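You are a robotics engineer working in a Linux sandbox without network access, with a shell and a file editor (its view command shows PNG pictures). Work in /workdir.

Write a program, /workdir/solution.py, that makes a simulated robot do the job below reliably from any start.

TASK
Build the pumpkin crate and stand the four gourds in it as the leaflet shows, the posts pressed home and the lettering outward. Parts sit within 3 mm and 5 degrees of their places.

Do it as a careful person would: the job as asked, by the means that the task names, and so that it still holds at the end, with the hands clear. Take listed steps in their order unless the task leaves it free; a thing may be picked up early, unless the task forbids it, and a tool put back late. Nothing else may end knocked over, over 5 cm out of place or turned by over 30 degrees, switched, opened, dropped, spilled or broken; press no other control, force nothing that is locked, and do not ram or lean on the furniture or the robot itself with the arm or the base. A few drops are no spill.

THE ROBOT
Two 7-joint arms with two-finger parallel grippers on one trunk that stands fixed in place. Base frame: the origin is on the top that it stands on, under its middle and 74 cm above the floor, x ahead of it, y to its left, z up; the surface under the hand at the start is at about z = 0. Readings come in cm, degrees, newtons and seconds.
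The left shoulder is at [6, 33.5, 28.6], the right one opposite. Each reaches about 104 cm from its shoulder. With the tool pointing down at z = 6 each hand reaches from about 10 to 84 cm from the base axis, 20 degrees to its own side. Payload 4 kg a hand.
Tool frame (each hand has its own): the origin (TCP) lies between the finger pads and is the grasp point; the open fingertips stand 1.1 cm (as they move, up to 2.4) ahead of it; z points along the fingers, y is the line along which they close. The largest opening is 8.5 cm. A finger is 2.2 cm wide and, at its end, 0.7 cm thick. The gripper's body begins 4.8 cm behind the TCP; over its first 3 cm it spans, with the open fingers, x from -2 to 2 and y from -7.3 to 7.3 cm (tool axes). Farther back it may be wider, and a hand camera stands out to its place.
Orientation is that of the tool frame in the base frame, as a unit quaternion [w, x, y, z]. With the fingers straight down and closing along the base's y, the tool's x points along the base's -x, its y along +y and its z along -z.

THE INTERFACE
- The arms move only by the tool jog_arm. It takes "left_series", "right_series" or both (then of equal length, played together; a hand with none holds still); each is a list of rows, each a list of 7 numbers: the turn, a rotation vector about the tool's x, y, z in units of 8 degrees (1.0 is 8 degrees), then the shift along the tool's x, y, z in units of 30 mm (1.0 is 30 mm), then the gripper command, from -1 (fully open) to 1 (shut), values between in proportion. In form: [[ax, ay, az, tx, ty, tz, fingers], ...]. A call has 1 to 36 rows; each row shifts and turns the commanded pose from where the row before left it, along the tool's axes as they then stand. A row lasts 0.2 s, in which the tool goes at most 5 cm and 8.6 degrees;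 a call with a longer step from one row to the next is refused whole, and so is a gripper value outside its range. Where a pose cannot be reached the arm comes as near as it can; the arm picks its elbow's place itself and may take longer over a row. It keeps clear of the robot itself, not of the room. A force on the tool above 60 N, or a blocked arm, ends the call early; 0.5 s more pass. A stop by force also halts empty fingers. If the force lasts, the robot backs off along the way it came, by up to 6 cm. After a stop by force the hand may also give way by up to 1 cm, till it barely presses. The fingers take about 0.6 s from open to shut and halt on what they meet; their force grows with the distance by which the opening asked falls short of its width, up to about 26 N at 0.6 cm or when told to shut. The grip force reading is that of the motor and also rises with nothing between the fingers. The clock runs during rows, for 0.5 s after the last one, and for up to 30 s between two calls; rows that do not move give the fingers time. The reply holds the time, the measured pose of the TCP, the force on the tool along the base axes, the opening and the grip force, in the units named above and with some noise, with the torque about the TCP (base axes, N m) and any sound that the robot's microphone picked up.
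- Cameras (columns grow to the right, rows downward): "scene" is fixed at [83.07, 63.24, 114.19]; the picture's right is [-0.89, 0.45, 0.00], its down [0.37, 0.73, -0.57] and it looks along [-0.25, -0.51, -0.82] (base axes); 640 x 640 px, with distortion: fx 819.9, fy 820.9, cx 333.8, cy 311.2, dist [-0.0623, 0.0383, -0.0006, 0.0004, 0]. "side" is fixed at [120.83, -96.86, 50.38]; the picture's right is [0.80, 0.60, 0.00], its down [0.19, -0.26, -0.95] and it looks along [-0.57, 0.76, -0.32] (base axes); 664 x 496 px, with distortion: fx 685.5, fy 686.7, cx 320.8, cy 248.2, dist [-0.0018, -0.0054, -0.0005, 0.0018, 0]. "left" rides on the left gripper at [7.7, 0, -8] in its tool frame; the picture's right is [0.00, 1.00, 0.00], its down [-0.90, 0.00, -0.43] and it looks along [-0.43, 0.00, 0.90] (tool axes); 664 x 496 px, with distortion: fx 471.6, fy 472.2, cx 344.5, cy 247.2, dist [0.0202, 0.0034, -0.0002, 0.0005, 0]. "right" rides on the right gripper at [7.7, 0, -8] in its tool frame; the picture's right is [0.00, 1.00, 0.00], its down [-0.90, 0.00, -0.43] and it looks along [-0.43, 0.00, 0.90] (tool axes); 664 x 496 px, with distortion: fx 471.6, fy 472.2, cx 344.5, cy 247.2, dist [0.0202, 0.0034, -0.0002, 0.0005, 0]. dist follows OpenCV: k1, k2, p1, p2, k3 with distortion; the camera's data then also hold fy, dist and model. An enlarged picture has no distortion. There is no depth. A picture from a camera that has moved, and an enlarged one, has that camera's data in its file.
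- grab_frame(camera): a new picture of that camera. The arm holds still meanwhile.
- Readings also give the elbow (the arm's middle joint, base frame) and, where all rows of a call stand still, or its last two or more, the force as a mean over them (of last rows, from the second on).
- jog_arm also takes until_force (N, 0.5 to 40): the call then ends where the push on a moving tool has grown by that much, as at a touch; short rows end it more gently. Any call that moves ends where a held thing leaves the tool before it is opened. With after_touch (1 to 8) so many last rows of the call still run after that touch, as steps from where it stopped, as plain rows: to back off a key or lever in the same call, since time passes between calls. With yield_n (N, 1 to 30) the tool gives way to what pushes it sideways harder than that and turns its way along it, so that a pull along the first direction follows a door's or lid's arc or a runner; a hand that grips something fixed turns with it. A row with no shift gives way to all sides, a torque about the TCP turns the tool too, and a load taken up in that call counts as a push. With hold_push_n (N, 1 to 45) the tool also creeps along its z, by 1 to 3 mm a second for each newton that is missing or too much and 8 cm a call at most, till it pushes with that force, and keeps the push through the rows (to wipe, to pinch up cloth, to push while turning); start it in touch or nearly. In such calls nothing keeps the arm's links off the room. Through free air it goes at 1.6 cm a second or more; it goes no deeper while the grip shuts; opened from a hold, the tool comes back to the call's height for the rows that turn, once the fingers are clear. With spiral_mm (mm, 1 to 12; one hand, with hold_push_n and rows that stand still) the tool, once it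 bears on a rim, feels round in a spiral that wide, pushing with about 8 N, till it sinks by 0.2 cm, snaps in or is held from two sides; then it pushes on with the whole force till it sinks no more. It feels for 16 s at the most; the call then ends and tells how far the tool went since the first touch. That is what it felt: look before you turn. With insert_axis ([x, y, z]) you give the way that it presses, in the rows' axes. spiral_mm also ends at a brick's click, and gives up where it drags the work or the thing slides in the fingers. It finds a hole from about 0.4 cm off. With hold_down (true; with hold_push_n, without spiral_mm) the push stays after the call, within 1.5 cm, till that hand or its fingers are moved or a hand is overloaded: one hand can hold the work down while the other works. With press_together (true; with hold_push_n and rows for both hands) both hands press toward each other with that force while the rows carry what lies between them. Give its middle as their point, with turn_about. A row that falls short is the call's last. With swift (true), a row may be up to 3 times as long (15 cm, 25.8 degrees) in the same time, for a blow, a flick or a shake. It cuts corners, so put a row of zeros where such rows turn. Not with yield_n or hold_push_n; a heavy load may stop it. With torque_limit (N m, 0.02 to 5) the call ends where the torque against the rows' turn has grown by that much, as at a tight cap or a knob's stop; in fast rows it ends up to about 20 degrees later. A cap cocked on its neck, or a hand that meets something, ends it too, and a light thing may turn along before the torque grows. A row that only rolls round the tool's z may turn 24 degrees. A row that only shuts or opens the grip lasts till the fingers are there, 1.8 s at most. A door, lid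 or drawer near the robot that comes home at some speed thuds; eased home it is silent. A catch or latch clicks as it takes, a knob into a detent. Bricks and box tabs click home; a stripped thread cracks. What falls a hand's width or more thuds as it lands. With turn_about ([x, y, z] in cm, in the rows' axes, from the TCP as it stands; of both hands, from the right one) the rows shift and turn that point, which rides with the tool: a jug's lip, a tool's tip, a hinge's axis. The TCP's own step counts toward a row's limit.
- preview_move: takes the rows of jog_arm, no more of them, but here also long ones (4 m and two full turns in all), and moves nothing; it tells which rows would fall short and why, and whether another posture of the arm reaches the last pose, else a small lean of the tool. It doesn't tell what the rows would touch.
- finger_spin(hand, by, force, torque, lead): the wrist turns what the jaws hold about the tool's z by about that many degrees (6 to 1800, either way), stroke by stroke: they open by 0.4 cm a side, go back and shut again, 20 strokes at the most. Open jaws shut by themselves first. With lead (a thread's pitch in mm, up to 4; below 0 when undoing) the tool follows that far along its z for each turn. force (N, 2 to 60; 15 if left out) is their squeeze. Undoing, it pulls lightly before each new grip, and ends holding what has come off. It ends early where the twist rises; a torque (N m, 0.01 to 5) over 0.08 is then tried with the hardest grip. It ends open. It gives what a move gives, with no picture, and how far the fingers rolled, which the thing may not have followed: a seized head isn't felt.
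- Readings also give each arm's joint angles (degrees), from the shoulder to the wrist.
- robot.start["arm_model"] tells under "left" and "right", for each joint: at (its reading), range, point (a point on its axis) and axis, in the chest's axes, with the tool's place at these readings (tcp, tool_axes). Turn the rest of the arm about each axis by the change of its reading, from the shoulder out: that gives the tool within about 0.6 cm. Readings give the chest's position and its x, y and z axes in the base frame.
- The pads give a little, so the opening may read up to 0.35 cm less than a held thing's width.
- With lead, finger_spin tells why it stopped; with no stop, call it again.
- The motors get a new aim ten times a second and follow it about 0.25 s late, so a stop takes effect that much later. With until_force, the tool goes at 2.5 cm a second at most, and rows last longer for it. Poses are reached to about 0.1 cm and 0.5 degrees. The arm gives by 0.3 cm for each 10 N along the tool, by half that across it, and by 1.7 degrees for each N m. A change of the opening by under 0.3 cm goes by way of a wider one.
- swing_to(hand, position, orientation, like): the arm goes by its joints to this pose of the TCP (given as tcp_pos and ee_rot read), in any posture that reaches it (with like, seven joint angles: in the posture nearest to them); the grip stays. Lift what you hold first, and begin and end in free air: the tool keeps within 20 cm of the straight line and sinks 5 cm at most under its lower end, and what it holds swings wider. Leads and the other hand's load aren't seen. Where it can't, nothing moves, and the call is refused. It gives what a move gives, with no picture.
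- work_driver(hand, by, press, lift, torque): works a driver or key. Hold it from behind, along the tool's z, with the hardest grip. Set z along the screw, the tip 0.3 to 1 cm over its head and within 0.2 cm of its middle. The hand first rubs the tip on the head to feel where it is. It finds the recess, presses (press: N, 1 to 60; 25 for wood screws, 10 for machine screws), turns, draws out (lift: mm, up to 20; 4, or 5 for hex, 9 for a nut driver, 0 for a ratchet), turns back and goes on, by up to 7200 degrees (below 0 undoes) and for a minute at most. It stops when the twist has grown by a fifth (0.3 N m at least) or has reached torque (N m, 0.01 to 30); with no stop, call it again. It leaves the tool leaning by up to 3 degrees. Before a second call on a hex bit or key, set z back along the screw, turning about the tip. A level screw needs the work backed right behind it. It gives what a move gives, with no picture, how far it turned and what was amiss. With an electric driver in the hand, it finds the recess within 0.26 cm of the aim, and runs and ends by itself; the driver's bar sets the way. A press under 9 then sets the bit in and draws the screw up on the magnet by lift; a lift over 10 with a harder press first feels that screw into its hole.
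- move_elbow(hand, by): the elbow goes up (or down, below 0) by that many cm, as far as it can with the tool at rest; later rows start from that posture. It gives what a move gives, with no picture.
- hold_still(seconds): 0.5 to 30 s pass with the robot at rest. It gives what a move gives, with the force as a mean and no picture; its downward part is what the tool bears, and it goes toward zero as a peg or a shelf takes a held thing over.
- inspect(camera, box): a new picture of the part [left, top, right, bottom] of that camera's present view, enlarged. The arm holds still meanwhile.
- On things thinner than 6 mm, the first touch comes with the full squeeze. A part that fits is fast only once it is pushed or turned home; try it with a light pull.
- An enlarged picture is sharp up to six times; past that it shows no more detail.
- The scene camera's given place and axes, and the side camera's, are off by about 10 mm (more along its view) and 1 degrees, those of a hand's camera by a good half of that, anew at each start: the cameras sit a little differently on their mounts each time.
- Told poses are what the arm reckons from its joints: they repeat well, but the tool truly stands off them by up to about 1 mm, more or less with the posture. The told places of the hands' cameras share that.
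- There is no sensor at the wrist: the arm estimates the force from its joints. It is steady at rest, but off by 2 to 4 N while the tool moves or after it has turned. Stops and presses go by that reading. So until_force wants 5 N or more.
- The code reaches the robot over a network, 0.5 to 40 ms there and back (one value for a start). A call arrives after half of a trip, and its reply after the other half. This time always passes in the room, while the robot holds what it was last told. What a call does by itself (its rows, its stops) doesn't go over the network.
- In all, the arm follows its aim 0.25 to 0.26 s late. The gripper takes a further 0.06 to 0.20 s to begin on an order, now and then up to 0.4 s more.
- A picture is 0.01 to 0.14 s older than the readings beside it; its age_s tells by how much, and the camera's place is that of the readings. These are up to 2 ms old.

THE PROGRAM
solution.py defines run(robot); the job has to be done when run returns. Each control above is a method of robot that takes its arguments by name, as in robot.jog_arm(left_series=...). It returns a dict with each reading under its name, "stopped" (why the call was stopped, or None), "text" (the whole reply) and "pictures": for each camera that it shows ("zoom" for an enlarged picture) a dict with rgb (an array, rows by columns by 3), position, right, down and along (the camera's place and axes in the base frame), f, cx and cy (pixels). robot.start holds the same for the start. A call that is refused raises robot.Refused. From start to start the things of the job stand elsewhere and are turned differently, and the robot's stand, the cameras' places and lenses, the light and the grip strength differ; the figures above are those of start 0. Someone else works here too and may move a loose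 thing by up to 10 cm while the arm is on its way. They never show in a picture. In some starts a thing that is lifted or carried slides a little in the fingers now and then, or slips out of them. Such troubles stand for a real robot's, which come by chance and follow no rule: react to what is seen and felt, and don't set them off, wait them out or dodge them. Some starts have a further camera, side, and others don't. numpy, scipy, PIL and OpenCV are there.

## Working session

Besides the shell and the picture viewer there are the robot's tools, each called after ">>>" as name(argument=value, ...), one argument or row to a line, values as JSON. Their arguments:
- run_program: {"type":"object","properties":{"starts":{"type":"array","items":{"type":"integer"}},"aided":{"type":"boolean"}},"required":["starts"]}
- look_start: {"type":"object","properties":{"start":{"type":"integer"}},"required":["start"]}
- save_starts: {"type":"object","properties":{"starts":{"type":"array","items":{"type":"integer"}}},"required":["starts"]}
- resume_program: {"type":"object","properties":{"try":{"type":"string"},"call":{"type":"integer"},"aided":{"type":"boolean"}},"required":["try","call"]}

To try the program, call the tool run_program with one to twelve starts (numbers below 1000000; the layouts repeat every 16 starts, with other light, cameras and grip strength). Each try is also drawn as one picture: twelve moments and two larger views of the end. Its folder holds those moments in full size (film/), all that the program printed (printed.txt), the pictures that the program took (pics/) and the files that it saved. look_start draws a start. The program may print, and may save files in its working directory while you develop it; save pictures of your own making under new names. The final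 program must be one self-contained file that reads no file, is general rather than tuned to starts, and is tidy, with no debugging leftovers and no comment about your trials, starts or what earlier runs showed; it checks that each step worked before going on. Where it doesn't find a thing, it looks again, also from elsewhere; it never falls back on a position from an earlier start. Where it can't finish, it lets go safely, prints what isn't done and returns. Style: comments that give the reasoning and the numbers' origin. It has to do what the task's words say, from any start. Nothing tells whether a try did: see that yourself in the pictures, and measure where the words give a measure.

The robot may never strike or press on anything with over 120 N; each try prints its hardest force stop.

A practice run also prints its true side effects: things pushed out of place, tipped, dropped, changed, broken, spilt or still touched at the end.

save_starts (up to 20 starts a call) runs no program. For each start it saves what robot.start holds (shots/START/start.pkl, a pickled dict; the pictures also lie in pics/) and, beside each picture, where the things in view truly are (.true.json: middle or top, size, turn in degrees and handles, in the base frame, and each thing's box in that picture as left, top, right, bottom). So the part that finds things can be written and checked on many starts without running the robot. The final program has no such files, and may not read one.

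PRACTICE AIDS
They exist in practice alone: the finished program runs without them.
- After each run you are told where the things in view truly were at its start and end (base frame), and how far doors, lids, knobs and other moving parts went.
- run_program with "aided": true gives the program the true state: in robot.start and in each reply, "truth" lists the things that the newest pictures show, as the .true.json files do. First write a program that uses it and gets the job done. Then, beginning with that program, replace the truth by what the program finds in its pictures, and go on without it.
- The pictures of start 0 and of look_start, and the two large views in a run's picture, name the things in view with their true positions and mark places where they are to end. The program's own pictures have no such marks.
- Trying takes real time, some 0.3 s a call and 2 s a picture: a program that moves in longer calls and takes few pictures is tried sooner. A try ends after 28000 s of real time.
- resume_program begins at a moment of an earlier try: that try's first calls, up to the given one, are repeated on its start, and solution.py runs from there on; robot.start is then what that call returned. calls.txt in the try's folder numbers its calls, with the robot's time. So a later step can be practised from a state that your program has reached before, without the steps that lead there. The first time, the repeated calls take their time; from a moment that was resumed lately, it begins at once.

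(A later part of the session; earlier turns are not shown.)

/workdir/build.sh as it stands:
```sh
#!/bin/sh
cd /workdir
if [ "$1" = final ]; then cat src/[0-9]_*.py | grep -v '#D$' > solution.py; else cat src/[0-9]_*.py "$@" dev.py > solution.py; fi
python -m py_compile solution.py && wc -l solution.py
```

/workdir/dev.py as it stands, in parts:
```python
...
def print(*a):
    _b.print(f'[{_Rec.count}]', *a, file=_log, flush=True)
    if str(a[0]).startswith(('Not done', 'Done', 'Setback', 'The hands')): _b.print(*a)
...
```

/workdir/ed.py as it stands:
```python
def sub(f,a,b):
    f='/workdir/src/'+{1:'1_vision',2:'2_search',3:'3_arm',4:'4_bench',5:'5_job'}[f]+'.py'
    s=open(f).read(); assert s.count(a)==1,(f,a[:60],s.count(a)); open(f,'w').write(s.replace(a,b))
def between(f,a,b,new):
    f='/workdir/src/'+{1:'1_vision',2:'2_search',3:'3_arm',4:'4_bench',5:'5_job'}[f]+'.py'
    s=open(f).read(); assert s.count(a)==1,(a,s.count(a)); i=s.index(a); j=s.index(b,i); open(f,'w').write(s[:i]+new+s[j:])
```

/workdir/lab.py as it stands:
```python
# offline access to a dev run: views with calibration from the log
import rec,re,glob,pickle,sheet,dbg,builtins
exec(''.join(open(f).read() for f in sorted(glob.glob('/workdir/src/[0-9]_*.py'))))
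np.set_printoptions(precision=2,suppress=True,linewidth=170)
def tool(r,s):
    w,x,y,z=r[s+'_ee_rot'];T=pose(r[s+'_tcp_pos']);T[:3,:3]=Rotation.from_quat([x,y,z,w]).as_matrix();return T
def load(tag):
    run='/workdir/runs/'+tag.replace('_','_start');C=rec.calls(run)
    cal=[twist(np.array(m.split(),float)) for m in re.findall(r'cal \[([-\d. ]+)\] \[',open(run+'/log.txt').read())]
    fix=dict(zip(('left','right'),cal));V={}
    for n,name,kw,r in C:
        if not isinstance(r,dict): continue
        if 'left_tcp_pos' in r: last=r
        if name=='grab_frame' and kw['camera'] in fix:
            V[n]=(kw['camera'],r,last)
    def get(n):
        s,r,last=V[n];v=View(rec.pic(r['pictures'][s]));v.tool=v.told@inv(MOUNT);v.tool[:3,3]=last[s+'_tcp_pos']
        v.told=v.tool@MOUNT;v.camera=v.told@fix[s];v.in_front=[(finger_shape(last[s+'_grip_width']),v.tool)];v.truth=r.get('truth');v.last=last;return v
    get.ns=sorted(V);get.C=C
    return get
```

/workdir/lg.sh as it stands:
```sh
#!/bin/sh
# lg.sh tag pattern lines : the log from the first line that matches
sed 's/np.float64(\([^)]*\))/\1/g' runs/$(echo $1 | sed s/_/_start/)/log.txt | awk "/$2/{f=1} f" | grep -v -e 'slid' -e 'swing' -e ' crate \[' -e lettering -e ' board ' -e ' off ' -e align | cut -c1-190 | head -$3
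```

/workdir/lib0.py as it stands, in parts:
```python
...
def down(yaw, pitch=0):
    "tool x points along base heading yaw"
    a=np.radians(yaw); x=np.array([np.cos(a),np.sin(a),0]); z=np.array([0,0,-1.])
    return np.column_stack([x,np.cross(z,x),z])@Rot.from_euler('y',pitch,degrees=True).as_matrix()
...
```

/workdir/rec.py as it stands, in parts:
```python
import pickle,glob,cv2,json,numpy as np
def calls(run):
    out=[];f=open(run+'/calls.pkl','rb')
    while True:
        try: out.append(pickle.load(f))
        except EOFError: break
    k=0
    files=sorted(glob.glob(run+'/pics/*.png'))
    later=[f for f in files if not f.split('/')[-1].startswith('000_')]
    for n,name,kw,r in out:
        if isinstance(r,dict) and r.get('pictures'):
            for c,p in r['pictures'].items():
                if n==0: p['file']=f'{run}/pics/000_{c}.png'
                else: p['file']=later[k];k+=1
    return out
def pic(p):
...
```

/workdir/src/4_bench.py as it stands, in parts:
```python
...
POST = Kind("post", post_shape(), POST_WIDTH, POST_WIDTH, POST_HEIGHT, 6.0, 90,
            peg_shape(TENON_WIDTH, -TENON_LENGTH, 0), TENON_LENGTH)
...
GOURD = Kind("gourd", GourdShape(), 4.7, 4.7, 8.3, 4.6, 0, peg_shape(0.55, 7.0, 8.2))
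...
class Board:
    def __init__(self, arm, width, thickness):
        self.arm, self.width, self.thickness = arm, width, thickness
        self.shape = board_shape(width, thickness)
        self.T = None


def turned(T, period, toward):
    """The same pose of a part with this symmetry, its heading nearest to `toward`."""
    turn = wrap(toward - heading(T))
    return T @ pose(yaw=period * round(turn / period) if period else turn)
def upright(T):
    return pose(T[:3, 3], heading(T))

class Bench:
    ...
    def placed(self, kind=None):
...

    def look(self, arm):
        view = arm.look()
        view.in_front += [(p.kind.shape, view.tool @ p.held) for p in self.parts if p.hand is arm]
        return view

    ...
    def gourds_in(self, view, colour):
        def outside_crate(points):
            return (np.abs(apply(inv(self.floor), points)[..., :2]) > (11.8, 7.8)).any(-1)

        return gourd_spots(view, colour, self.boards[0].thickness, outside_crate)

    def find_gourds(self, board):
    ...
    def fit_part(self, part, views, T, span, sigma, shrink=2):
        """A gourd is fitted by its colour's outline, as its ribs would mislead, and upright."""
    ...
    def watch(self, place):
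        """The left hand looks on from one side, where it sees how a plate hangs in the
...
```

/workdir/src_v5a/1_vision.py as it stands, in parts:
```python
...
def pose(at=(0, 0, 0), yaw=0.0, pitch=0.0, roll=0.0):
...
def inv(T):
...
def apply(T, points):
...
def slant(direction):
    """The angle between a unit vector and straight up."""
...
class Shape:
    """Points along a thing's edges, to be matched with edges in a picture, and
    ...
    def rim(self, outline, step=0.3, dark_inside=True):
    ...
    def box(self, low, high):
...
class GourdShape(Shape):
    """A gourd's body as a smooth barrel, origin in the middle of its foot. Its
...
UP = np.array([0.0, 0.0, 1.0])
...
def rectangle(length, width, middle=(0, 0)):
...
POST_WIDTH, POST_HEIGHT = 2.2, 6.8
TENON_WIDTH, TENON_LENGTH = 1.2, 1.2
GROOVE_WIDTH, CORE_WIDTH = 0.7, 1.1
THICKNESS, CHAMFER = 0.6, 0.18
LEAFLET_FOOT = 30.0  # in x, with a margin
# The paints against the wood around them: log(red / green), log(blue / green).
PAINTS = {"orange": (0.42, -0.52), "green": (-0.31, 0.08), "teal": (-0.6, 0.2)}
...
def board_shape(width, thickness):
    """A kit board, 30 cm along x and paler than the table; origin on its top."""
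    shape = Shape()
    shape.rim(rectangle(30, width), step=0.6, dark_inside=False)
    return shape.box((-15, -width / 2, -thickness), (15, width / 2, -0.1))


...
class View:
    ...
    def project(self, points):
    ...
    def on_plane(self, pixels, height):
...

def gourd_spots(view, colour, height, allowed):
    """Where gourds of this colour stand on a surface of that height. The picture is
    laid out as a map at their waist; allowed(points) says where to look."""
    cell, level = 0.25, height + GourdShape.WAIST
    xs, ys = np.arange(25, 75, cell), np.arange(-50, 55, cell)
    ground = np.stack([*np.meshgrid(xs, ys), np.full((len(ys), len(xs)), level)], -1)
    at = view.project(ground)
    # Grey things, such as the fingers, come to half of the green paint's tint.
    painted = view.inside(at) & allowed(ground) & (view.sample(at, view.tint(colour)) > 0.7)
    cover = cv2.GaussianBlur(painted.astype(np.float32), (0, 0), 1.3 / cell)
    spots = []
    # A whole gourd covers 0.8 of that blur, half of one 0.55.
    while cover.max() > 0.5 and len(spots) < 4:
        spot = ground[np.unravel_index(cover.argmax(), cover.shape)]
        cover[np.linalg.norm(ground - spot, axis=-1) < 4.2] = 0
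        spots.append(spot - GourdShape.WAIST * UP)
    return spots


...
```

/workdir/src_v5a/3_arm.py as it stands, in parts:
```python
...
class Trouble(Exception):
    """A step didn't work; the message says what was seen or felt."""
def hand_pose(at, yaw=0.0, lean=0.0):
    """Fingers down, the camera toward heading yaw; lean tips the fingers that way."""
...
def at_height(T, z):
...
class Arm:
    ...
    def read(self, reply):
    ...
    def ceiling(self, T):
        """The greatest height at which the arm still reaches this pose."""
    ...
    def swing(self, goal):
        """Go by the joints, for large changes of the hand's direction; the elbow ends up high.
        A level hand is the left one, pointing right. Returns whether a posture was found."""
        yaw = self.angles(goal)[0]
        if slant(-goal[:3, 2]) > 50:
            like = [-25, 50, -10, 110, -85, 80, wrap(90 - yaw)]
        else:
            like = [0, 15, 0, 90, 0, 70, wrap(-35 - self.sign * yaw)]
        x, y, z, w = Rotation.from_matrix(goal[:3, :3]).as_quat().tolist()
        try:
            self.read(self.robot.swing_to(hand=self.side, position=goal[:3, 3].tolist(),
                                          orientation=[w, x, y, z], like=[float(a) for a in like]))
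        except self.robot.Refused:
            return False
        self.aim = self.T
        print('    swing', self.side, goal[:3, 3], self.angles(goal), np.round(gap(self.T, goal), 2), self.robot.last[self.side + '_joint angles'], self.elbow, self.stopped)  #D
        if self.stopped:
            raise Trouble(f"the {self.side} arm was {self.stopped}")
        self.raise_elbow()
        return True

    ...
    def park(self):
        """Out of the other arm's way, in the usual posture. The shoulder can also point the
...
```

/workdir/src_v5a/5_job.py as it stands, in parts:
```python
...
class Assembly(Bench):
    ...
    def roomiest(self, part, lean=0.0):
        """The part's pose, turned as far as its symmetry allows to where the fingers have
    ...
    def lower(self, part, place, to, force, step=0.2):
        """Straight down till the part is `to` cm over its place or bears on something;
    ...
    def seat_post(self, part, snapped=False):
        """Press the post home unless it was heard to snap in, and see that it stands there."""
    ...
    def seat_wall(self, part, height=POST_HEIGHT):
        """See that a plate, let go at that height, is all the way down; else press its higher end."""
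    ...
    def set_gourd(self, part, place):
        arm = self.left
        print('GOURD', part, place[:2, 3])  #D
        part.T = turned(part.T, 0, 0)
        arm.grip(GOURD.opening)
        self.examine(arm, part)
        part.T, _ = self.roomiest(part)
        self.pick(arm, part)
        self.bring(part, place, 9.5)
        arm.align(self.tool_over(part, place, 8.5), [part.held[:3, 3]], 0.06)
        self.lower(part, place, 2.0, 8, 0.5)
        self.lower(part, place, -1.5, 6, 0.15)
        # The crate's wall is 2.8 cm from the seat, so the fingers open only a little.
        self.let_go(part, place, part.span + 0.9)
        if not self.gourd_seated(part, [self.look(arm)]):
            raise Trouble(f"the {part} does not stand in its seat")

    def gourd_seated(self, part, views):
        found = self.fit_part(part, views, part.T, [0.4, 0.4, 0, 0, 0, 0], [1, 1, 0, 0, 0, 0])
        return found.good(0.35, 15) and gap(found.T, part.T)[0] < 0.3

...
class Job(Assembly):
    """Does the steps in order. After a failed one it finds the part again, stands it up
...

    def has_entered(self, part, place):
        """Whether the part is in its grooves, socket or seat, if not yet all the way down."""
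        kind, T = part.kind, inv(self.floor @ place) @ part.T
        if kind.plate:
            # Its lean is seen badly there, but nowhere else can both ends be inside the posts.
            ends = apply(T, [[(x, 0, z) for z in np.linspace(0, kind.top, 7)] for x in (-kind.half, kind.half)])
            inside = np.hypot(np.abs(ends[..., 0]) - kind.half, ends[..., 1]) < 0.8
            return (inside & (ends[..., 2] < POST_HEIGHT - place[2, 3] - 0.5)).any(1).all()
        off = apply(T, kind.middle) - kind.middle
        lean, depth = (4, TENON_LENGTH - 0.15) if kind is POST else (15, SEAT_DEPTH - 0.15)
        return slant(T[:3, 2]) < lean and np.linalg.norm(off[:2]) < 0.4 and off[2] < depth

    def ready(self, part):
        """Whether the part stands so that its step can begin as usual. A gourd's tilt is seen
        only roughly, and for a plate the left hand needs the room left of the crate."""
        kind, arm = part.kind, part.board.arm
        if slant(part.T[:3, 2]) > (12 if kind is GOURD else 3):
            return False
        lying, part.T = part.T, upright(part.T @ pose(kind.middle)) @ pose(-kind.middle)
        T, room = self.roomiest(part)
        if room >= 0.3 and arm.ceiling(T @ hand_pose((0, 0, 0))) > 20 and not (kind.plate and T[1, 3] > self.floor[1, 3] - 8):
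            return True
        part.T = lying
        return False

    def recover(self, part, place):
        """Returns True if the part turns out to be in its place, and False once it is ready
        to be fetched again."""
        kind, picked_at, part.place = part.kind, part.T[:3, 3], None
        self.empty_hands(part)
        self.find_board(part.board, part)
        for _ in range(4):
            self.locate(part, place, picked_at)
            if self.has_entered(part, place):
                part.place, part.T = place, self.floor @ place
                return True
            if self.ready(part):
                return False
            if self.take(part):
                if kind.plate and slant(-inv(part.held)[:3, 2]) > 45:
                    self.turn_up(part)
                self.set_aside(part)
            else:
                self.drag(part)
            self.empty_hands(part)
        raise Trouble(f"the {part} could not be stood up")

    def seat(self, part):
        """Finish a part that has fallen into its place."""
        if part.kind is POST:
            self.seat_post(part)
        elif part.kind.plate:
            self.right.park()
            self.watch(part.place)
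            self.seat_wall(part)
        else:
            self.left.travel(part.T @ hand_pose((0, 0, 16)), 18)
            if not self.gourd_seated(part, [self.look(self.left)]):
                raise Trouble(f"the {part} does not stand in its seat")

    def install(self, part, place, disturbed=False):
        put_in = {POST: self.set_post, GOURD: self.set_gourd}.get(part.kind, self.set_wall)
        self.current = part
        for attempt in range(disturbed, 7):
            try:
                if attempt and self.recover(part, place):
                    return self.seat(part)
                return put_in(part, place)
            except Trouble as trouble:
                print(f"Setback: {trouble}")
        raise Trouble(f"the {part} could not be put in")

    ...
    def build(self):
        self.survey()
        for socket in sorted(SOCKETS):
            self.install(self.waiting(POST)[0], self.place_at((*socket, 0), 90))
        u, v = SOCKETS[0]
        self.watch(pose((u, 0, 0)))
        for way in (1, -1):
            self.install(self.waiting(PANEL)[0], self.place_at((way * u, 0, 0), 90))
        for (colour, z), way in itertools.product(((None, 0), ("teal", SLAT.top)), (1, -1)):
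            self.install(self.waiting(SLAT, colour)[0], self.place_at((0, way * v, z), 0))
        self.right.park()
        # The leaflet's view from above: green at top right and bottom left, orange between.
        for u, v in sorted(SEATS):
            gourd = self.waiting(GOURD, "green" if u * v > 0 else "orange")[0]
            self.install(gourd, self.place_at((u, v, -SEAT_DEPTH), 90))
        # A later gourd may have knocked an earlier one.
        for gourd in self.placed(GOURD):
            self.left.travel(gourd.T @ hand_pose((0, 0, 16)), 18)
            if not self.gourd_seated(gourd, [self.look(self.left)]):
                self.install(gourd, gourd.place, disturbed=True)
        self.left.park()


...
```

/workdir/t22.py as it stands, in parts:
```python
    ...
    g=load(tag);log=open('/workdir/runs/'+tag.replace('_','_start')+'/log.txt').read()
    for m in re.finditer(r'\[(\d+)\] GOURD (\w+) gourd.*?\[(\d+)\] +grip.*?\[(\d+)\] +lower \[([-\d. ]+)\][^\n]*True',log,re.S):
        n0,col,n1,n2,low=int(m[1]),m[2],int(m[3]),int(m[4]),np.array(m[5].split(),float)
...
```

```bash
cd /workdir && cat > t26.py <<'E'
import glob,re
rows=[]
for run in sorted(glob.glob('/workdir/runs/0[01][0-9]_*')):
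    try: L=open(run+'/log.txt').read().split('\n')
    except: continue
    on=False
    for i,l in enumerate(L):
        if 'GOURD' in l: on=True;k=0
        if on and ' lower ' in l:
            k+=1
            if k==2:
                v=re.search(r'lower \[([-\d. ]+)\]',l).group(1).split()
                nxt=[x for x in L[i+1:i+3] if 'fit gourd' in x]
                f=re.search(r'\[([-\d. ]+)\] ([\d.]+) (\d+)',nxt[0].split('gourd')[1]) if nxt else None
                rows.append((float(v[2]),run.split('/')[-1],f and f.group(1).split()[:2],f and f.group(2)))
rows.sort()
print(len(rows))
for r in rows[:4]+rows[-14:]: print(r)
import numpy as np
d=np.array([np.hypot(*map(float,r[2])) for r in rows if r[2]]);print(np.percentile(d,[50,90,97,100]))
E
python t26.py; ls runs/019_start102; grep -i gourd runs/019_start102/printed.txt | head
```

```text
93
(-0.32, '010_start0', ['0.02', '-0.'], '0.84')
(-0.23, '011_start9', ['0.04', '-0.04'], '0.55')
(-0.16, '014_start3', ['0.01', '-0.01'], '0.79')
(-0.16, '019_start101', ['0.06', '-0.05'], '0.6')
(-0.06, '014_start1', ['0.04', '-0.04'], '0.58')
(-0.05, '019_start105', ['-0.13', '-0.03'], '0.67')
(-0.04, '019_start101', ['-0.06', '0.06'], '0.79')
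(-0.03, '011_start6', ['-0.09', '-0.'], '0.78')
(-0.03, '018_start4', ['-0.02', '0.01'], '0.72')
(-0.02, '011_start15', ['0.06', '-0.03'], '0.55')
(-0.02, '019_start107', ['-0.02', '0.06'], '0.88')
(-0.01, '011_start13', ['-0.03', '0.05'], '0.81')
(-0.01, '016_start5', ['-0.04', '0.04'], '0.78')
(0.04, '011_start6', ['0.01', '0.03'], '0.7')
(0.07, '019_start101', ['0.11', '0.07'], '0.67')
(0.21, '010_start0', ['-0.1', '0.04'], '0.71')
(1.22, '010_start0', ['0.11', '-0.06'], '0.53')
(1.33, '019_start102', ['-0.21', '0.06'], '0.55')
[0.07071068 0.11107603 0.13111187 0.2184033 ]
calls.pkl
calls.txt
case090.pkl
case101.pkl
film
film.png
log.txt
pics
printed.txt
solution.py
Done: the crate is built and the gourds stand in it.
```

```bash
cd /workdir && grep -n "GOURD\|lower" runs/019_start102/log.txt | sed -n '/GOURD/,$p' | cut -c1-140; python - <<'E'
from lab import *
for tag in ('019_102','010_0'):
    C=rec.calls('/workdir/runs/'+tag.replace('_','_start'))
    L=open('/workdir/runs/'+tag.replace('_','_start')+'/log.txt').read()
    ns=[int(n) for n in re.findall(r'\[(\d+)\] GOURD',L)]+[len(C)]
    for a,b in zip(ns,ns[1:]):
        builtins.print(tag,a,[r['left_grip_width'] for n,name,kw,r in C[a:min(b,a+26)] if isinstance(r,dict) and 'left_grip_width' in r])
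E
```

```text
266:[383] GOURD green gourd [-4.3 -2.7]
275:[401]     lower [-0.06  0.03  1.87  0.04  0.24  0.04] [-0.6  1.8 -4. ] False 
276:[402]     lower [-0.04  0.01 -0.11  0.04  0.24  0.04] [ 0.1 -0.6  2. ] True 
278:[405] GOURD orange gourd [-4.3  2.7]
287:[421]     lower [-0.15  0.02  1.99 -0.   -0.11 -0.26] [ 0.2 -1.9  1.1] False 
288:[422]     lower [ 0.05  0.01 -0.1  -0.01 -0.23 -0.26] [-0.1  1.3 -1.5] True 
290:[425] GOURD orange gourd [ 4.3 -2.7]
299:[443]     lower [-0.05 -0.01  1.91 -0.24 -0.1   0.06] [0.2 0.9 1.6] False 
300:[444]     lower [-0.02 -0.07  1.33 -0.24 -0.1   0.17] [-0.5 -0.3  0.6] True 
302:[447] GOURD green gourd [4.3 2.7]
311:[463]     lower [ 0.05  0.05  2.    0.11  0.1  -0.14] [-0.9 -1.4  1.3] False 
312:[464]     lower [ 0.02  0.04 -0.09  0.11  0.1  -0.14] [-1.3  1.4  1.2] True 
019_102 383 [4.12, 6.59, 6.59, 6.59, 6.59, 6.59, 4.88, 4.88, 4.88, 4.88, 4.88, 4.88, 4.88, 4.88, 4.88, 4.88, 5.83, 5.83]
019_102 405 [6.63, 6.63, 6.63, 6.63, 4.81, 4.81, 4.81, 4.81, 4.81, 4.81, 4.81, 4.81, 4.81, 5.76, 5.76]
019_102 425 [6.63, 6.63, 6.63, 6.63, 4.77, 4.67, 4.67, 4.67, 4.67, 4.67, 4.67, 4.67, 4.67, 4.67, 4.67, 5.72, 5.72]
019_102 447 [6.63, 6.63, 6.63, 6.63, 4.88, 4.88, 4.88, 4.88, 4.88, 4.88, 4.88, 4.88, 4.88, 5.83, 5.83, 5.83, 5.83, 5.83]
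010_0 336 [6.6, 6.6, 4.84, 4.84, 4.84, 4.84, 4.84, 4.84, 4.84, 4.84, 5.72, 5.72, 6.64, 6.6]
010_0 359 [6.6, 6.6, 4.84, 4.84, 4.84, 4.84, 4.84, 4.84, 4.84, 4.84, 4.84, 5.72, 5.72, 6.6, 6.6]
010_0 383 [6.6, 6.6, 4.84, 4.84, 4.84, 4.84, 4.84, 4.84, 4.84, 4.84, 4.84, 5.81, 5.81, 6.6, 6.6]
010_0 407 [6.6, 6.6, 4.73, 4.73, 4.73, 4.73, 4.73, 4.73, 4.73, 4.73, 5.68, 5.68, 5.68]
```

```bash
cd /workdir && python - <<'E'
from ed import *
sub(5,'''        self.lower(part, place, 2.0, 8, 0.5)
        self.lower(part, place, -1.5, 6, 0.15)
''','''        height = self.lower(part, place, 2.0, 8, 0.5)
        if not arm.stopped:
            height = self.lower(part, place, -1.5, 6, 0.15)
        # The arm gives by 0.1 cm at the touch. A gourd that touches down sooner has slid or
        # pivoted in the fingers, and would be left leaning on the seat's rim.
        if height > 0.12:
            raise Trouble(f"the {part} touched down {height:.1f} cm too soon")
''')
sub(5,'''        if not self.gourd_seated(part, [self.look(arm)]):
            raise Trouble(f"the {part} does not stand in its seat")

    def gourd_seated(self, part, views):
        found = self.fit_part(part, views, part.T, [0.4, 0.4, 0, 0, 0, 0], [1, 1, 0, 0, 0, 0])
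''','''        if not self.gourd_seated(part):
            raise Trouble(f"the {part} does not stand in its seat")

    def gourd_seated(self, part):
        found = self.fit_part(part, [self.look(self.left)], part.T, [0.4, 0.4, 0, 0, 0, 0], [1, 1, 0, 0, 0, 0])
''')
sub(5,'if not self.gourd_seated(gourd, [self.look(self.left)]):','if not self.gourd_seated(gourd):')
between(5,'    def has_entered(','    def recover(','''    def has_entered(self, part, place):
        """Whether a plate or post is in its grooves or socket, if not yet all the way down."""
        kind, T = part.kind, inv(self.floor @ place) @ part.T
        if kind.plate:
            # Its lean is seen badly there, but nowhere else can both ends be inside the posts.
            ends = apply(T, [[(x, 0, z) for z in np.linspace(0, kind.top, 7)] for x in (-kind.half, kind.half)])
            inside = np.hypot(np.abs(ends[..., 0]) - kind.half, ends[..., 1]) < 0.8
            return (inside & (ends[..., 2] < POST_HEIGHT - place[2, 3] - 0.5)).any(1).all()
        off = apply(T, kind.middle) - kind.middle
        return kind is POST and slant(T[:3, 2]) < 4 and np.linalg.norm(off[:2]) < 0.4 and off[2] < TENON_LENGTH - 0.15

    def ready(self, part):
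        """Whether the part stands so that its step can begin as usual."""
        kind, arm, lying = part.kind, part.board.arm, part.T
        T = upright(lying @ pose(kind.middle)) @ pose(-kind.middle)
        if kind is GOURD:
            # Its tilt is seen only roughly; it is sure to be upright only on a board or the table.
            ground = max(board.thickness * board.is_under(T[:3, 3]) for board in self.boards)
            standing = slant(lying[:3, 2]) < 12 and abs(T[2, 3] - ground) < 0.7
            T = at_height(T, ground)
        else:
            # For a plate, the left hand needs the room left of the crate.
            standing = slant(lying[:3, 2]) < 3 and (kind is POST or T[1, 3] < self.floor[1, 3] - 8)
        if standing:
            part.T = T
            T, room = self.roomiest(part)
            if room >= 0.3 and arm.ceiling(T @ hand_pose((0, 0, 0))) > 20:
                return True
        part.T = lying
        return False

''')
between(5,'    def seat(self, part):','    def install(','''    def seat(self, part):
        """Finish a post or plate that has fallen into its place."""
        if part.kind is POST:
            return self.seat_post(part)
        self.right.park()
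        self.watch(part.place)
        self.seat_wall(part)

''')
sub(4,'''        self.shape = board_shape(width, thickness)
        self.T = None
''','''        self.shape = board_shape(width, thickness)
        self.T = None

    def is_under(self, point):
        low, high = self.shape.boxes[0]
        return (np.abs(apply(inv(self.T), point)[:2]) < high[:2]).all()
''')
sub(4,'''        low, high = self.shape.boxes[0]
        return (np.abs(apply(inv(self.T), point)[:2]) < high[:2]).all()''','''        return (np.abs(apply(inv(self.T), point)[:2]) < (BOARD_LENGTH / 2, self.width / 2)).all()''')
sub(1,'''    """A kit board, 30 cm along x and paler than the table; origin on its top."""
    shape = Shape()
    shape.rim(rectangle(30, width), step=0.6, dark_inside=False)
    return shape.box((-15, -width / 2, -thickness), (15, width / 2, -0.1))''','''    """A kit board, paler than the table; origin on its top, x along its length."""
    shape = Shape()
    shape.rim(rectangle(BOARD_LENGTH, width), step=0.6, dark_inside=False)
    return shape.box((-BOARD_LENGTH / 2, -width / 2, -thickness), (BOARD_LENGTH / 2, width / 2, -0.1))''')
sub(1,'THICKNESS, CHAMFER = 0.6, 0.18\n','THICKNESS, CHAMFER = 0.6, 0.18\nBOARD_LENGTH = 30.0\n')
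sub(3,'if slant(-goal[:3, 2]) > 50:','if slant(-goal[:3, 2]) > 60:')
E
cat mkresume.py; grep -n "BOARD_LENGTH" src/*.py
```

```text
# python mkresume.py runs/016_start7/case096.pkl [go_on] : writes res.py, which restores the state of that search
import sys,pickle,base64,re,os
f=sys.argv[1];d=pickle.load(open(f,'rb'));log=open(os.path.dirname(f)+'/log.txt').read()
cal=[[float(x) for x in m.split()] for m in re.findall(r'cal \[([-\d. ]+)\] \[',log)]
L=lambda T:None if T is None else T.tolist()
st=dict(floor=L(d['floor']),boards=[L(b) for b in d['boards']],parts=[(n,c,L(T),L(pl),int(le)) for n,c,T,pl,le in d['parts']],k=d['k'],cal=cal)
open('res.py','w').write('''

_st = %r
def _resume(self):
    A = lambda T: None if T is None else np.array(T)
    self.left.fix, self.right.fix = (twist(np.array(c)) for c in _st['cal'])
    self.floor = A(_st['floor'])
    for b, T in zip(self.boards, _st['boards']): b.T = A(T)
    self.parts += [Part(GOURD, self.boards[0], None) for _ in range(4)]
    for p, (n, c, T, pl, le) in zip(self.parts, _st['parts']): p.colour, p.T, p.place, p.letters = c, A(T), A(pl), le
_install = Job.install
def _install_resumed(self, part, place, disturbed=False):
    if _st['todo']:
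        _st['todo'].pop(0)
        if _st['todo']: return
        _install(self, self.parts[_st['k']], place, True)
        if not %r: raise Trouble('stopped on purpose')
        return
    _install(self, part, place, disturbed)
_st['todo'] = [p for p in _st['parts'] if p[3] is not None] + [0]
_waiting = Job.waiting
Job.waiting = lambda self, *a: _waiting(self, *a) or ([None] if _st['todo'] else [])
_watch = Job.watch
Job.watch = lambda self, p: None if _st['todo'] else _watch(self, p)
Job.survey, Job.install = _resume, _install_resumed
''' % (st,len(sys.argv)>2))
src/1_vision.py:231:BOARD_LENGTH = 30.0
src/1_vision.py:291:    shape.rim(rectangle(BOARD_LENGTH, width), step=0.6, dark_inside=False)
src/1_vision.py:292:    return shape.box((-BOARD_LENGTH / 2, -width / 2, -thickness), (BOARD_LENGTH / 2, width / 2, -0.1))
src/4_bench.py:50:        return (np.abs(apply(inv(self.T), point)[:2]) < (BOARD_LENGTH / 2, self.width / 2)).all()
```

```bash
cd /workdir && python - <<'E'
from ed import *
sub(4,'''
    def is_under(self, point):
        return (np.abs(apply(inv(self.T), point)[:2]) < (BOARD_LENGTH / 2, self.width / 2)).all()
''','')
sub(4,'''    def look(self, arm):
        view = arm.look()''','''    def ground(self, point):
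        """The height of the board, or else the table, under this point."""
        return max(b.thickness * (np.abs(apply(inv(b.T), point)[:2]) < (BOARD_LENGTH / 2, b.width / 2)).all()
                   for b in self.boards if b.T is not None)

    def look(self, arm):
        view = arm.look()''')
sub(4,'''        return gourd_spots(view, colour, self.boards[0].thickness, outside_crate)
''','''        # They are looked for on their board; one on the table is farther along the same ray.
        waist = GourdShape.WAIST
        spots = gourd_spots(view, colour, self.boards[0].thickness + waist, outside_crate)
        return [view.on_plane(view.project(spot), self.ground(spot) + waist)[0] - waist * UP for spot in spots]
''')
sub(1,'''def gourd_spots(view, colour, height, allowed):
    """Where gourds of this colour stand on a surface of that height. The picture is
    laid out as a map at their waist; allowed(points) says where to look."""
    cell, level = 0.25, height + GourdShape.WAIST
''','''def gourd_spots(view, colour, level, allowed):
    """The middles of the gourds of this colour. The picture is laid out as a map at the
    level of their waists; allowed(points) says where to look."""
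    cell = 0.25
''')
sub(1,'spots.append(spot - GourdShape.WAIST * UP)','spots.append(spot)')
sub(5,'ground = max(board.thickness * board.is_under(T[:3, 3]) for board in self.boards)','ground = self.ground(T[:3, 3])')
E
grep -n "gourd_spots" src/*.py
cat > fake.py <<'E'


# ---- dev only: a gourd that hangs askew, and a last gourd that is not seen seated
_fake = dict(n=0, seat=0)
_pick = Job.pick
def _pick_fake(self, arm, part, lean=0.0):
    _pick(self, arm, part, lean)
    if part.kind is GOURD:
        _fake['n'] += 1
        if _fake['n'] == 3:
            part.held = part.held @ pose((0.9, 0, 0)); print('   FAKED')
Job.pick = _pick_fake
_gs = Job.gourd_seated
def _gs_fake(self, part):
    ok = _gs(self, part)
    if len(self.placed(GOURD)) == 4 and _fake['seat'] in (0, 3):
        ok = False; print('   FAKED SEAT')
    _fake['seat'] += len(self.placed(GOURD)) == 4
    return ok
Job.gourd_seated = _gs_fake
E
./build.sh fake.py
```

```text
src/1_vision.py:633:def gourd_spots(view, colour, level, allowed):
src/4_bench.py:218:        spots = gourd_spots(view, colour, self.boards[0].thickness + waist, outside_crate)
2291 solution.py
```

>>> run_program(
  starts=[100,102,109],
  aided=true,
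)

```text
start 100: the program ran to its end; ended at 1201 s after 646 calls; force stops 0; side effects: none; picture: runs/020_start100/film.png
truly, at the start (base frame, cm): crate floor middle [39.2, 4.6, 0.9], turned 90.0 degrees; plain slat middle [59.9, -25.8, 2.0], turned 91.0 degrees; lettered slat middle [49.9, -25.9, 2.0], turned 91.0 degrees; crate end panel middle [39.9, -26.1, 3.5], turned 91.0 degrees; plain slat middle [54.9, -25.9, 2.0], turned 91.0 degrees; lettered slat middle [44.9, -26.0, 2.0], turned 91.0 degrees; crate end panel middle [34.9, -26.1, 3.5], turned 91.0 degrees; resin gourd middle [46.8, 25.0, 6.0], turned 102.0 degrees; resin gourd middle [44.9, 33.9, 6.0], turned 172.0 degrees; resin gourd middle [38.5, 23.3, 6.0], turned -118.0 degrees; resin gourd middle [36.6, 32.1, 6.0], turned -48.0 degrees; grooved corner post middle [61.0, 28.1, 4.6], turned 102.0 degrees; grooved corner post middle [59.1, 36.9, 4.6], turned 102.0 degrees; grooved corner post middle [54.6, 26.8, 4.6], turned 102.0 degrees; grooved corner post middle [52.7, 35.6, 4.6], turned 102.0 degrees; crate post board middle [48.3, 30.0, 0.9], turned 102.0 degrees
truly, at the end (base frame, cm): crate floor middle [39.2, 4.9, 0.9], turned 90.0 degrees; plain slat middle [33.4, 4.9, 3.3], turned 91.0 degrees; lettered slat middle [33.4, 4.9, 6.3], turned -89.0 degrees; crate end panel middle [39.2, 14.7, 4.8], turned -180.0 degrees; plain slat middle [45.0, 5.0, 3.3], turned 90.0 degrees; lettered slat middle [45.0, 5.0, 6.3], turned 90.0 degrees; crate end panel middle [39.3, -5.0, 4.8], turned -179.0 degrees; resin gourd middle [36.5, 0.5, 5.5], turned 102.0 degrees; resin gourd middle [42.0, 0.6, 5.5], turned 172.0 degrees; resin gourd middle [36.5, 9.2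, 5.5], turned -120.0 degrees; resin gourd middle [41.8, 9.2, 5.5], turned -53.0 degrees; grooved corner post middle [45.0, 14.7, 4.6], turned 90.0 degrees; grooved corner post middle [33.4, 14.6, 4.6], turned 90.0 degrees; grooved corner post middle [45.1, -4.9, 4.6], turned 90.0 degrees; grooved corner post middle [33.5, -5.0, 4.6], turned 90.0 degrees; crate post board middle [48.3, 30.0, 0.9], turned 102.0 degrees
Setback: the orange gourd touched down 0.4 cm too soon
Setback: the green gourd does not stand in its seat
Done: the crate is built and the gourds stand in it.

start 102: the program ran to its end; ended at 1451 s after 745 calls; force stops 0; side effects: none; picture: runs/020_start102/film.png
truly, at the start (base frame, cm): crate floor middle [42.7, -1.3, 0.9], turned 99.0 degrees; plain slat middle [58.2, -29.9, 2.0], turned 86.0 degrees; lettered slat middle [48.2, -29.2, 2.0], turned 86.0 degrees; crate end panel middle [38.2, -28.5, 3.5], turned 86.0 degrees; plain slat middle [53.2, -29.6, 2.0], turned 86.0 degrees; lettered slat middle [43.2, -28.9, 2.0], turned 86.0 degrees; crate end panel middle [33.2, -28.2, 3.5], turned 86.0 degrees; resin gourd middle [43.7, 20.2, 6.0], turned 98.0 degrees; resin gourd middle [42.4, 29.2, 6.0], turned 168.0 degrees; resin gourd middle [35.3, 19.1, 6.0], turned -122.0 degrees; resin gourd middle [33.9, 28.0, 6.0], turned -52.0 degrees; grooved corner post middle [58.0, 22.4, 4.6], turned 98.0 degrees; grooved corner post middle [56.7, 31.3, 4.6], turned 98.0 degrees; grooved corner post middle [51.6, 21.5, 4.6], turned 98.0 degrees; grooved corner post middle [50.3, 30.4, 4.6], turned 98.0 degrees; crate post board middle [45.5, 25.1, 0.9], turned 98.0 degrees
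truly, at the end (base frame, cm): crate floor middle [42.2, -1.3, 0.9], turned 98.0 degrees; plain slat middle [36.4, -2.1, 3.3], turned 98.0 degrees; lettered slat middle [36.4, -2.1, 6.3], turned -82.0 degrees; crate end panel middle [40.8, 8.4, 4.8], turned -172.0 degrees; plain slat middle [47.9, -0.4, 3.3], turned 98.0 degrees; lettered slat middle [47.9, -0.4, 6.3], turned 98.0 degrees; crate end panel middle [43.6, -11.0, 4.8], turned -172.0 degrees; resin gourd middle [40.1, -6.0, 5.5], turned 93.0 degrees; resin gourd middle [45.6, -5.1, 5.5], turned -153.0 degrees; resin gourd middle [38.9, 2.6, 5.5], turned -112.0 degrees; resin gourd middle [44.2, 3.4, 5.5], turned -57.0 degrees; grooved corner post middle [46.5, 9.2, 4.6], turned 99.0 degrees; grooved corner post middle [35.0, 7.6, 4.6], turned 99.0 degrees; grooved corner post middle [49.3, -10.2, 4.6], turned 99.0 degrees; grooved corner post middle [37.8, -11.8, 4.6], turned 99.0 degrees; slotted slat board middle [45.5, -29.0, 0.8], turned 86.0 degrees
Setback: the left arm was stopped in row 10 (left hand): the held thing left the tool; the commanded pose is now the measured one
Setback: the orange gourd touched down 0.1 cm too soon
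Setback: the orange gourd does not stand in its seat
Setback: the green gourd does not stand in its seat
Done: the crate is built and the gourds stand in it.

start 109: the program ran to its end; ended at 1175 s after 629 calls; force stops 0; side effects: none; picture: runs/020_start109/film.png
truly, at the start (base frame, cm): crate floor middle [48.2, 2.7, 0.9], turned 90.0 degrees; plain slat middle [63.0, -25.3, 2.0], turned 94.0 degrees; lettered slat middle [53.0, -26.0, 2.0], turned 94.0 degrees; crate end panel middle [43.0, -26.8, 3.5], turned 94.0 degrees; plain slat middle [58.0, -25.6, 2.0], turned 94.0 degrees; lettered slat middle [48.0, -26.4, 2.0], turned 94.0 degrees; crate end panel middle [38.1, -27.1, 3.5], turned 94.0 degrees; resin gourd middle [48.5, 25.0, 6.0], turned 90.0 degrees; resin gourd middle [48.5, 34.0, 6.0], turned 160.0 degrees; resin gourd middle [40.0, 25.0, 6.0], turned -130.0 degrees; resin gourd middle [40.0, 34.0, 6.0], turned -60.0 degrees; grooved corner post middle [63.0, 25.0, 4.6], turned 90.0 degrees; grooved corner post middle [63.0, 34.0, 4.6], turned 90.0 degrees; grooved corner post middle [56.5, 25.0, 4.6], turned 90.0 degrees; grooved corner post middle [56.5, 34.0, 4.6], turned 90.0 degrees; crate post board middle [51.0, 29.5, 0.9], turned 90.0 degrees
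truly, at the end (base frame, cm): crate floor middle [48.3, 2.9, 0.9], turned 90.0 degrees; plain slat middle [42.5, 2.9, 3.3], turned 90.0 degrees; lettered slat middle [42.5, 2.9, 6.3], turned -90.0 degrees; crate end panel middle [48.3, 12.7, 4.8], turned -180.0 degrees; plain slat middle [54.1, 3.0, 3.3], turned 90.0 degrees; lettered slat middle [54.1, 3.0, 6.3], turned 90.0 degrees; crate end panel middle [48.4, -6.9, 4.8], turned -180.0 degrees; resin gourd middle [45.6, -1.4, 5.5], turned 91.0 degrees; resin gourd middle [51.1, -1.4, 5.5], turned 160.0 degrees; resin gourd middle [45.6, 7.1, 5.5], turned -130.0 degrees; resin gourd middle [50.9, 7.3, 5.5], turned -61.0 degrees; grooved corner post middle [54.1, 12.7, 4.6], turned 90.0 degrees; grooved corner post middle [42.5, 12.7, 4.6], turned 90.0 degrees; grooved corner post middle [54.1, -6.9, 4.6], turned 91.0 degrees; grooved corner post middle [42.5, -6.9, 4.6], turned 90.0 degrees; crate post board middle [51.0, 29.5, 0.9], turned 90.0 degrees
Setback: the orange gourd touched down 0.3 cm too soon
Setback: the green gourd does not stand in its seat
Done: the crate is built and the gourds stand in it.
```

```bash
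cd /workdir; ./lg.sh 020_102 'GOURD' 200 | grep -v "room\|grip\|evidence\|ways" | cut -c1-170
```

```text
[364] GOURD green gourd [-4.3 -2.7]
[367]    fit gourd [-0.04 -0.04  0.    0.    0.    0.  ] 0.62 37
[370]    fit gourd [ 0.1 -0.   0.   0.   0.   0. ] 0.84 31
[381]     lower [-0.04  0.04  1.95  0.25  0.35 -0.24] [ 0.6  0.  -0.5] False 
[382]     lower [ 0.   -0.03 -0.09  0.13  0.36 -0.24] [-0.7 -0.3  0.6] True 
[385]    fit gourd [ 0.04 -0.02  0.    0.    0.    0.  ] 0.77 33
[385] GOURD orange gourd [-4.3  2.7]
[388]    fit gourd [ 0.06 -0.19  0.    0.    0.    0.  ] 0.63 38
[391]    fit gourd [ 0.14 -0.    0.    0.    0.    0.  ] 0.86 31
[402]     lower [ 0.01  0.02  1.97  0.23  0.1  -0.18] [-0.8  0.3 -0.9] False 
[403]     lower [-0.04 -0.05  0.14  0.23  0.1  -0.18] [ 0.3 -0.4  1.2] True 
[403] Setback: the orange gourd touched down 0.1 cm too soon
[414]    ASIDE [43.26 39.4   0.26] 0.2 0.26003219081785556 4.71 [-0.9 -0.3 -0.7]
[433]    TRUTH miss [-0.06 -0.04 -0.01] tilt 0
[433]    LOCATE orange gourd [43.27 39.39  3.66] at [43.28 39.35  3.44] tilt 3 0.53 160
[434] GOURD orange gourd [-4.3  2.7]
[437]    fit gourd [0.1  0.04 0.   0.   0.   0.  ] 0.55 33
[440]    fit gourd [ 0.16 -0.03  0.    0.    0.    0.  ] 0.86 32
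[441]    FAKED
[451]     lower [ 0.04 -0.08  1.87 -0.13  0.01  0.13] [ 2.8  0.  -1.3] False 
[452]     lower [ 0.28 -0.04  0.06 -0.28 -0.32  0.24] [1.1 1.7 1.6] True 
[455]    fit gourd [-0.45 -0.03  0.    0.    0.    0.  ] 0.65 39
[455] Setback: the orange gourd does not stand in its seat
[474]    TRUTH miss [-0.01  0.06  0.04] tilt 0
[474]    LOCATE orange gourd [40.56 -5.8   4.8 ] at [40.09 -5.88  4.79] tilt 5 0.46 102
[475]    TAKE -0.81 [0.  0.  4.6] lean 0 4.7 tool [40.1  -5.97  5.99] [19.91  0.   -1.3   0.  ] 0.3
[481]    at [ 0.04 -0.01 -0.05  0.03 -0.14  0.1 ] [ 1.1  0.7 -0.6] None
[489]    ASIDE [43.16 39.37  0.11] 0.2 0.11095741201224829 4.88 [0.  1.2 0.7]
[512]    TRUTH miss [-0.04 -0.   -0.04] tilt 0
[512]    LOCATE orange gourd [43.16 39.39  3.51] at [43.   39.38  3.41] tilt 3 0.51 154
[513] GOURD orange gourd [-4.3  2.7]
[516]    fit gourd [ 0.09  0.02  0.    0.    0.   -0.  ] 0.58 35
[519]    fit gourd [ 0.15  0.01  0.    0.    0.   -0.  ] 0.89 33
[531]     lower [ 0.04  0.02  1.98  0.13  0.22 -0.12] [ 0.6 -0.4 -0.7] False 
[532]     lower [ 0.07 -0.02 -0.09  0.12  0.11 -0.12] [ 0.1  1.  -0.2] True 
[535]    fit gourd [0.14 0.01 0.   0.   0.   0.  ] 0.68 41
[535] GOURD orange gourd [ 4.3 -2.7]
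[538]    fit gourd [-0.38 -0.02  0.    0.    0.    0.  ] 0.68 41
[541]    fit gourd [ 0.12 -0.01  0.    0.    0.    0.  ] 0.89 32
[552]     lower [ 0.12 -0.03  1.97 -0.14 -0.11 -0.26] [-0.3 -3.3 -1.5] False 
[553]     lower [ 0.11 -0.02 -0.11 -0.14 -0.11 -0.26] [0.3 1.2 0.3] True 
[556]    fit gourd [ 0.01 -0.04  0.    0.    0.   -0.  ] 0.76 34
[556] GOURD green gourd [4.3 2.7]
[559]    fit gourd [0.05 0.09 0.   0.   0.   0.  ] 0.63 38
[562]    fit gourd [ 0.07 -0.01  0.    0.    0.    0.  ] 0.68 25
[572]     lower [ 0.02 -0.06  2.02  0.11  0.11  0.02] [-0.3 -0.5 -0.5] False 
[573]     lower [ 0.04 -0.01 -0.09  0.11  0.11  0.02] [-0.6  0.8  0.3] True 
[576]    fit gourd [ 0.02 -0.02  0.    0.    0.    0.  ] 0.57 34
[576]    FAKED SEAT
[576] Setback: the green gourd does not stand in its seat
[594]    TRUTH miss [-0.1  -0.04  0.2 ] tilt 0
[594]    LOCATE green gourd [38.85  2.59  4.8 ] at [38.92  2.55  4.95] tilt 1 0.51 116
[595]    TAKE -0.86 [0.  0.  4.6] lean 0 4.7 tool [38.89  2.56  6.15] [ 0.02 -0.   -1.22  0.  ] 0.3
[601]    at [-0.05  0.01 -0.06  0.23 -0.19  0.02] [-0.7  0.8 -1.2] None
[609]    ASIDE [43.13 39.44  0.28] 0.3 0.2850973126277845 4.88 [-1.8 -0.8 -0.3]
[632]    TRUTH miss [-0.06 -0.04  0.06] tilt 0
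[632]    LOCATE green gourd [43.15 39.44  3.68] at [43.03 39.47  3.51] tilt 1 0.52 157
[633] GOURD green gourd [4.3 2.7]
[636]    fit gourd [ 0.06 -0.02  0.    0.    0.    0.  ] 0.65 39
[639]    fit gourd [0.12 0.01 0.   0.   0.   0.  ] 0.72 26
[650]     lower [-0.07  0.    2.03 -0.01  0.   -0.1 ] [ 0.2  0.8 -0.1] False 
[651]     lower [-0.01 -0.04 -0.1  -0.01  0.   -0.1 ] [-0.2 -1.   1. ] True 
[654]    fit gourd [ 0.   -0.04  0.    0.    0.   -0.  ] 0.68 41
[656]    fit gourd [ 0.11 -0.01  0.    0.    0.   -0.  ] 0.67 40
[658]    fit gourd [ 0.   -0.04  0.    0.    0.   -0.  ] 0.67 30
[658]    FAKED SEAT
[679]    TRUTH miss [0.03 0.01 0.12] tilt 0
[679]    LOCATE orange gourd [44.2   3.37  4.8 ] at [44.21  3.24  4.88] tilt 6 0.53 144
[680]    TAKE -0.8 [0.  0.  4.6] lean 0 4.7 tool [44.24  3.35  6.07] [19.94 -0.01  3.16  0.  ] 0.3
[686]    at [ 0.11  0.03  0.1  -0.02  0.01  0.13] [ 0.5 -0.7  1.4] None
[694]    ASIDE [43.2  39.38  0.22] 0.2 0.2237765335516544 4.85 [-1.5 -0.5 -0.1]
[717]    TRUTH miss [-0.13 -0.01 -0.12] tilt 0
[717]    LOCATE orange gourd [43.21 39.39  3.62] at [43.29 39.37  3.33] tilt 2 0.49 146
[718] GOURD orange gourd [ 4.3 -2.7]
[721]    fit gourd [0.16 0.02 0.   0.   0.   0.  ] 0.58 35
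[724]    fit gourd [ 0.16 -0.02  0.    0.    0.    0.  ] 0.92 34
[735]     lower [-0.02 -0.09  1.89 -0.13 -0.11  0.05] [ 0.1 -1.  -0.4] False 
[736]     lower [ 0.04 -0.01 -0.1  -0.13 -0.11  0.05] [0.7 2.5 2. ] True 
[739]    fit gourd [ 0.02  0.02  0.    0.    0.   -0.  ] 0.79 34
[741]    fit gourd [ 0.08 -0.02  0.    0.    0.    0.  ] 0.77 33
[743]    fit gourd [ 0.01 -0.01  0.    0.    0.    0.  ] 0.62 37
[745] Done: the crate is built and the gourds stand in it.
[745] real time 1817
```

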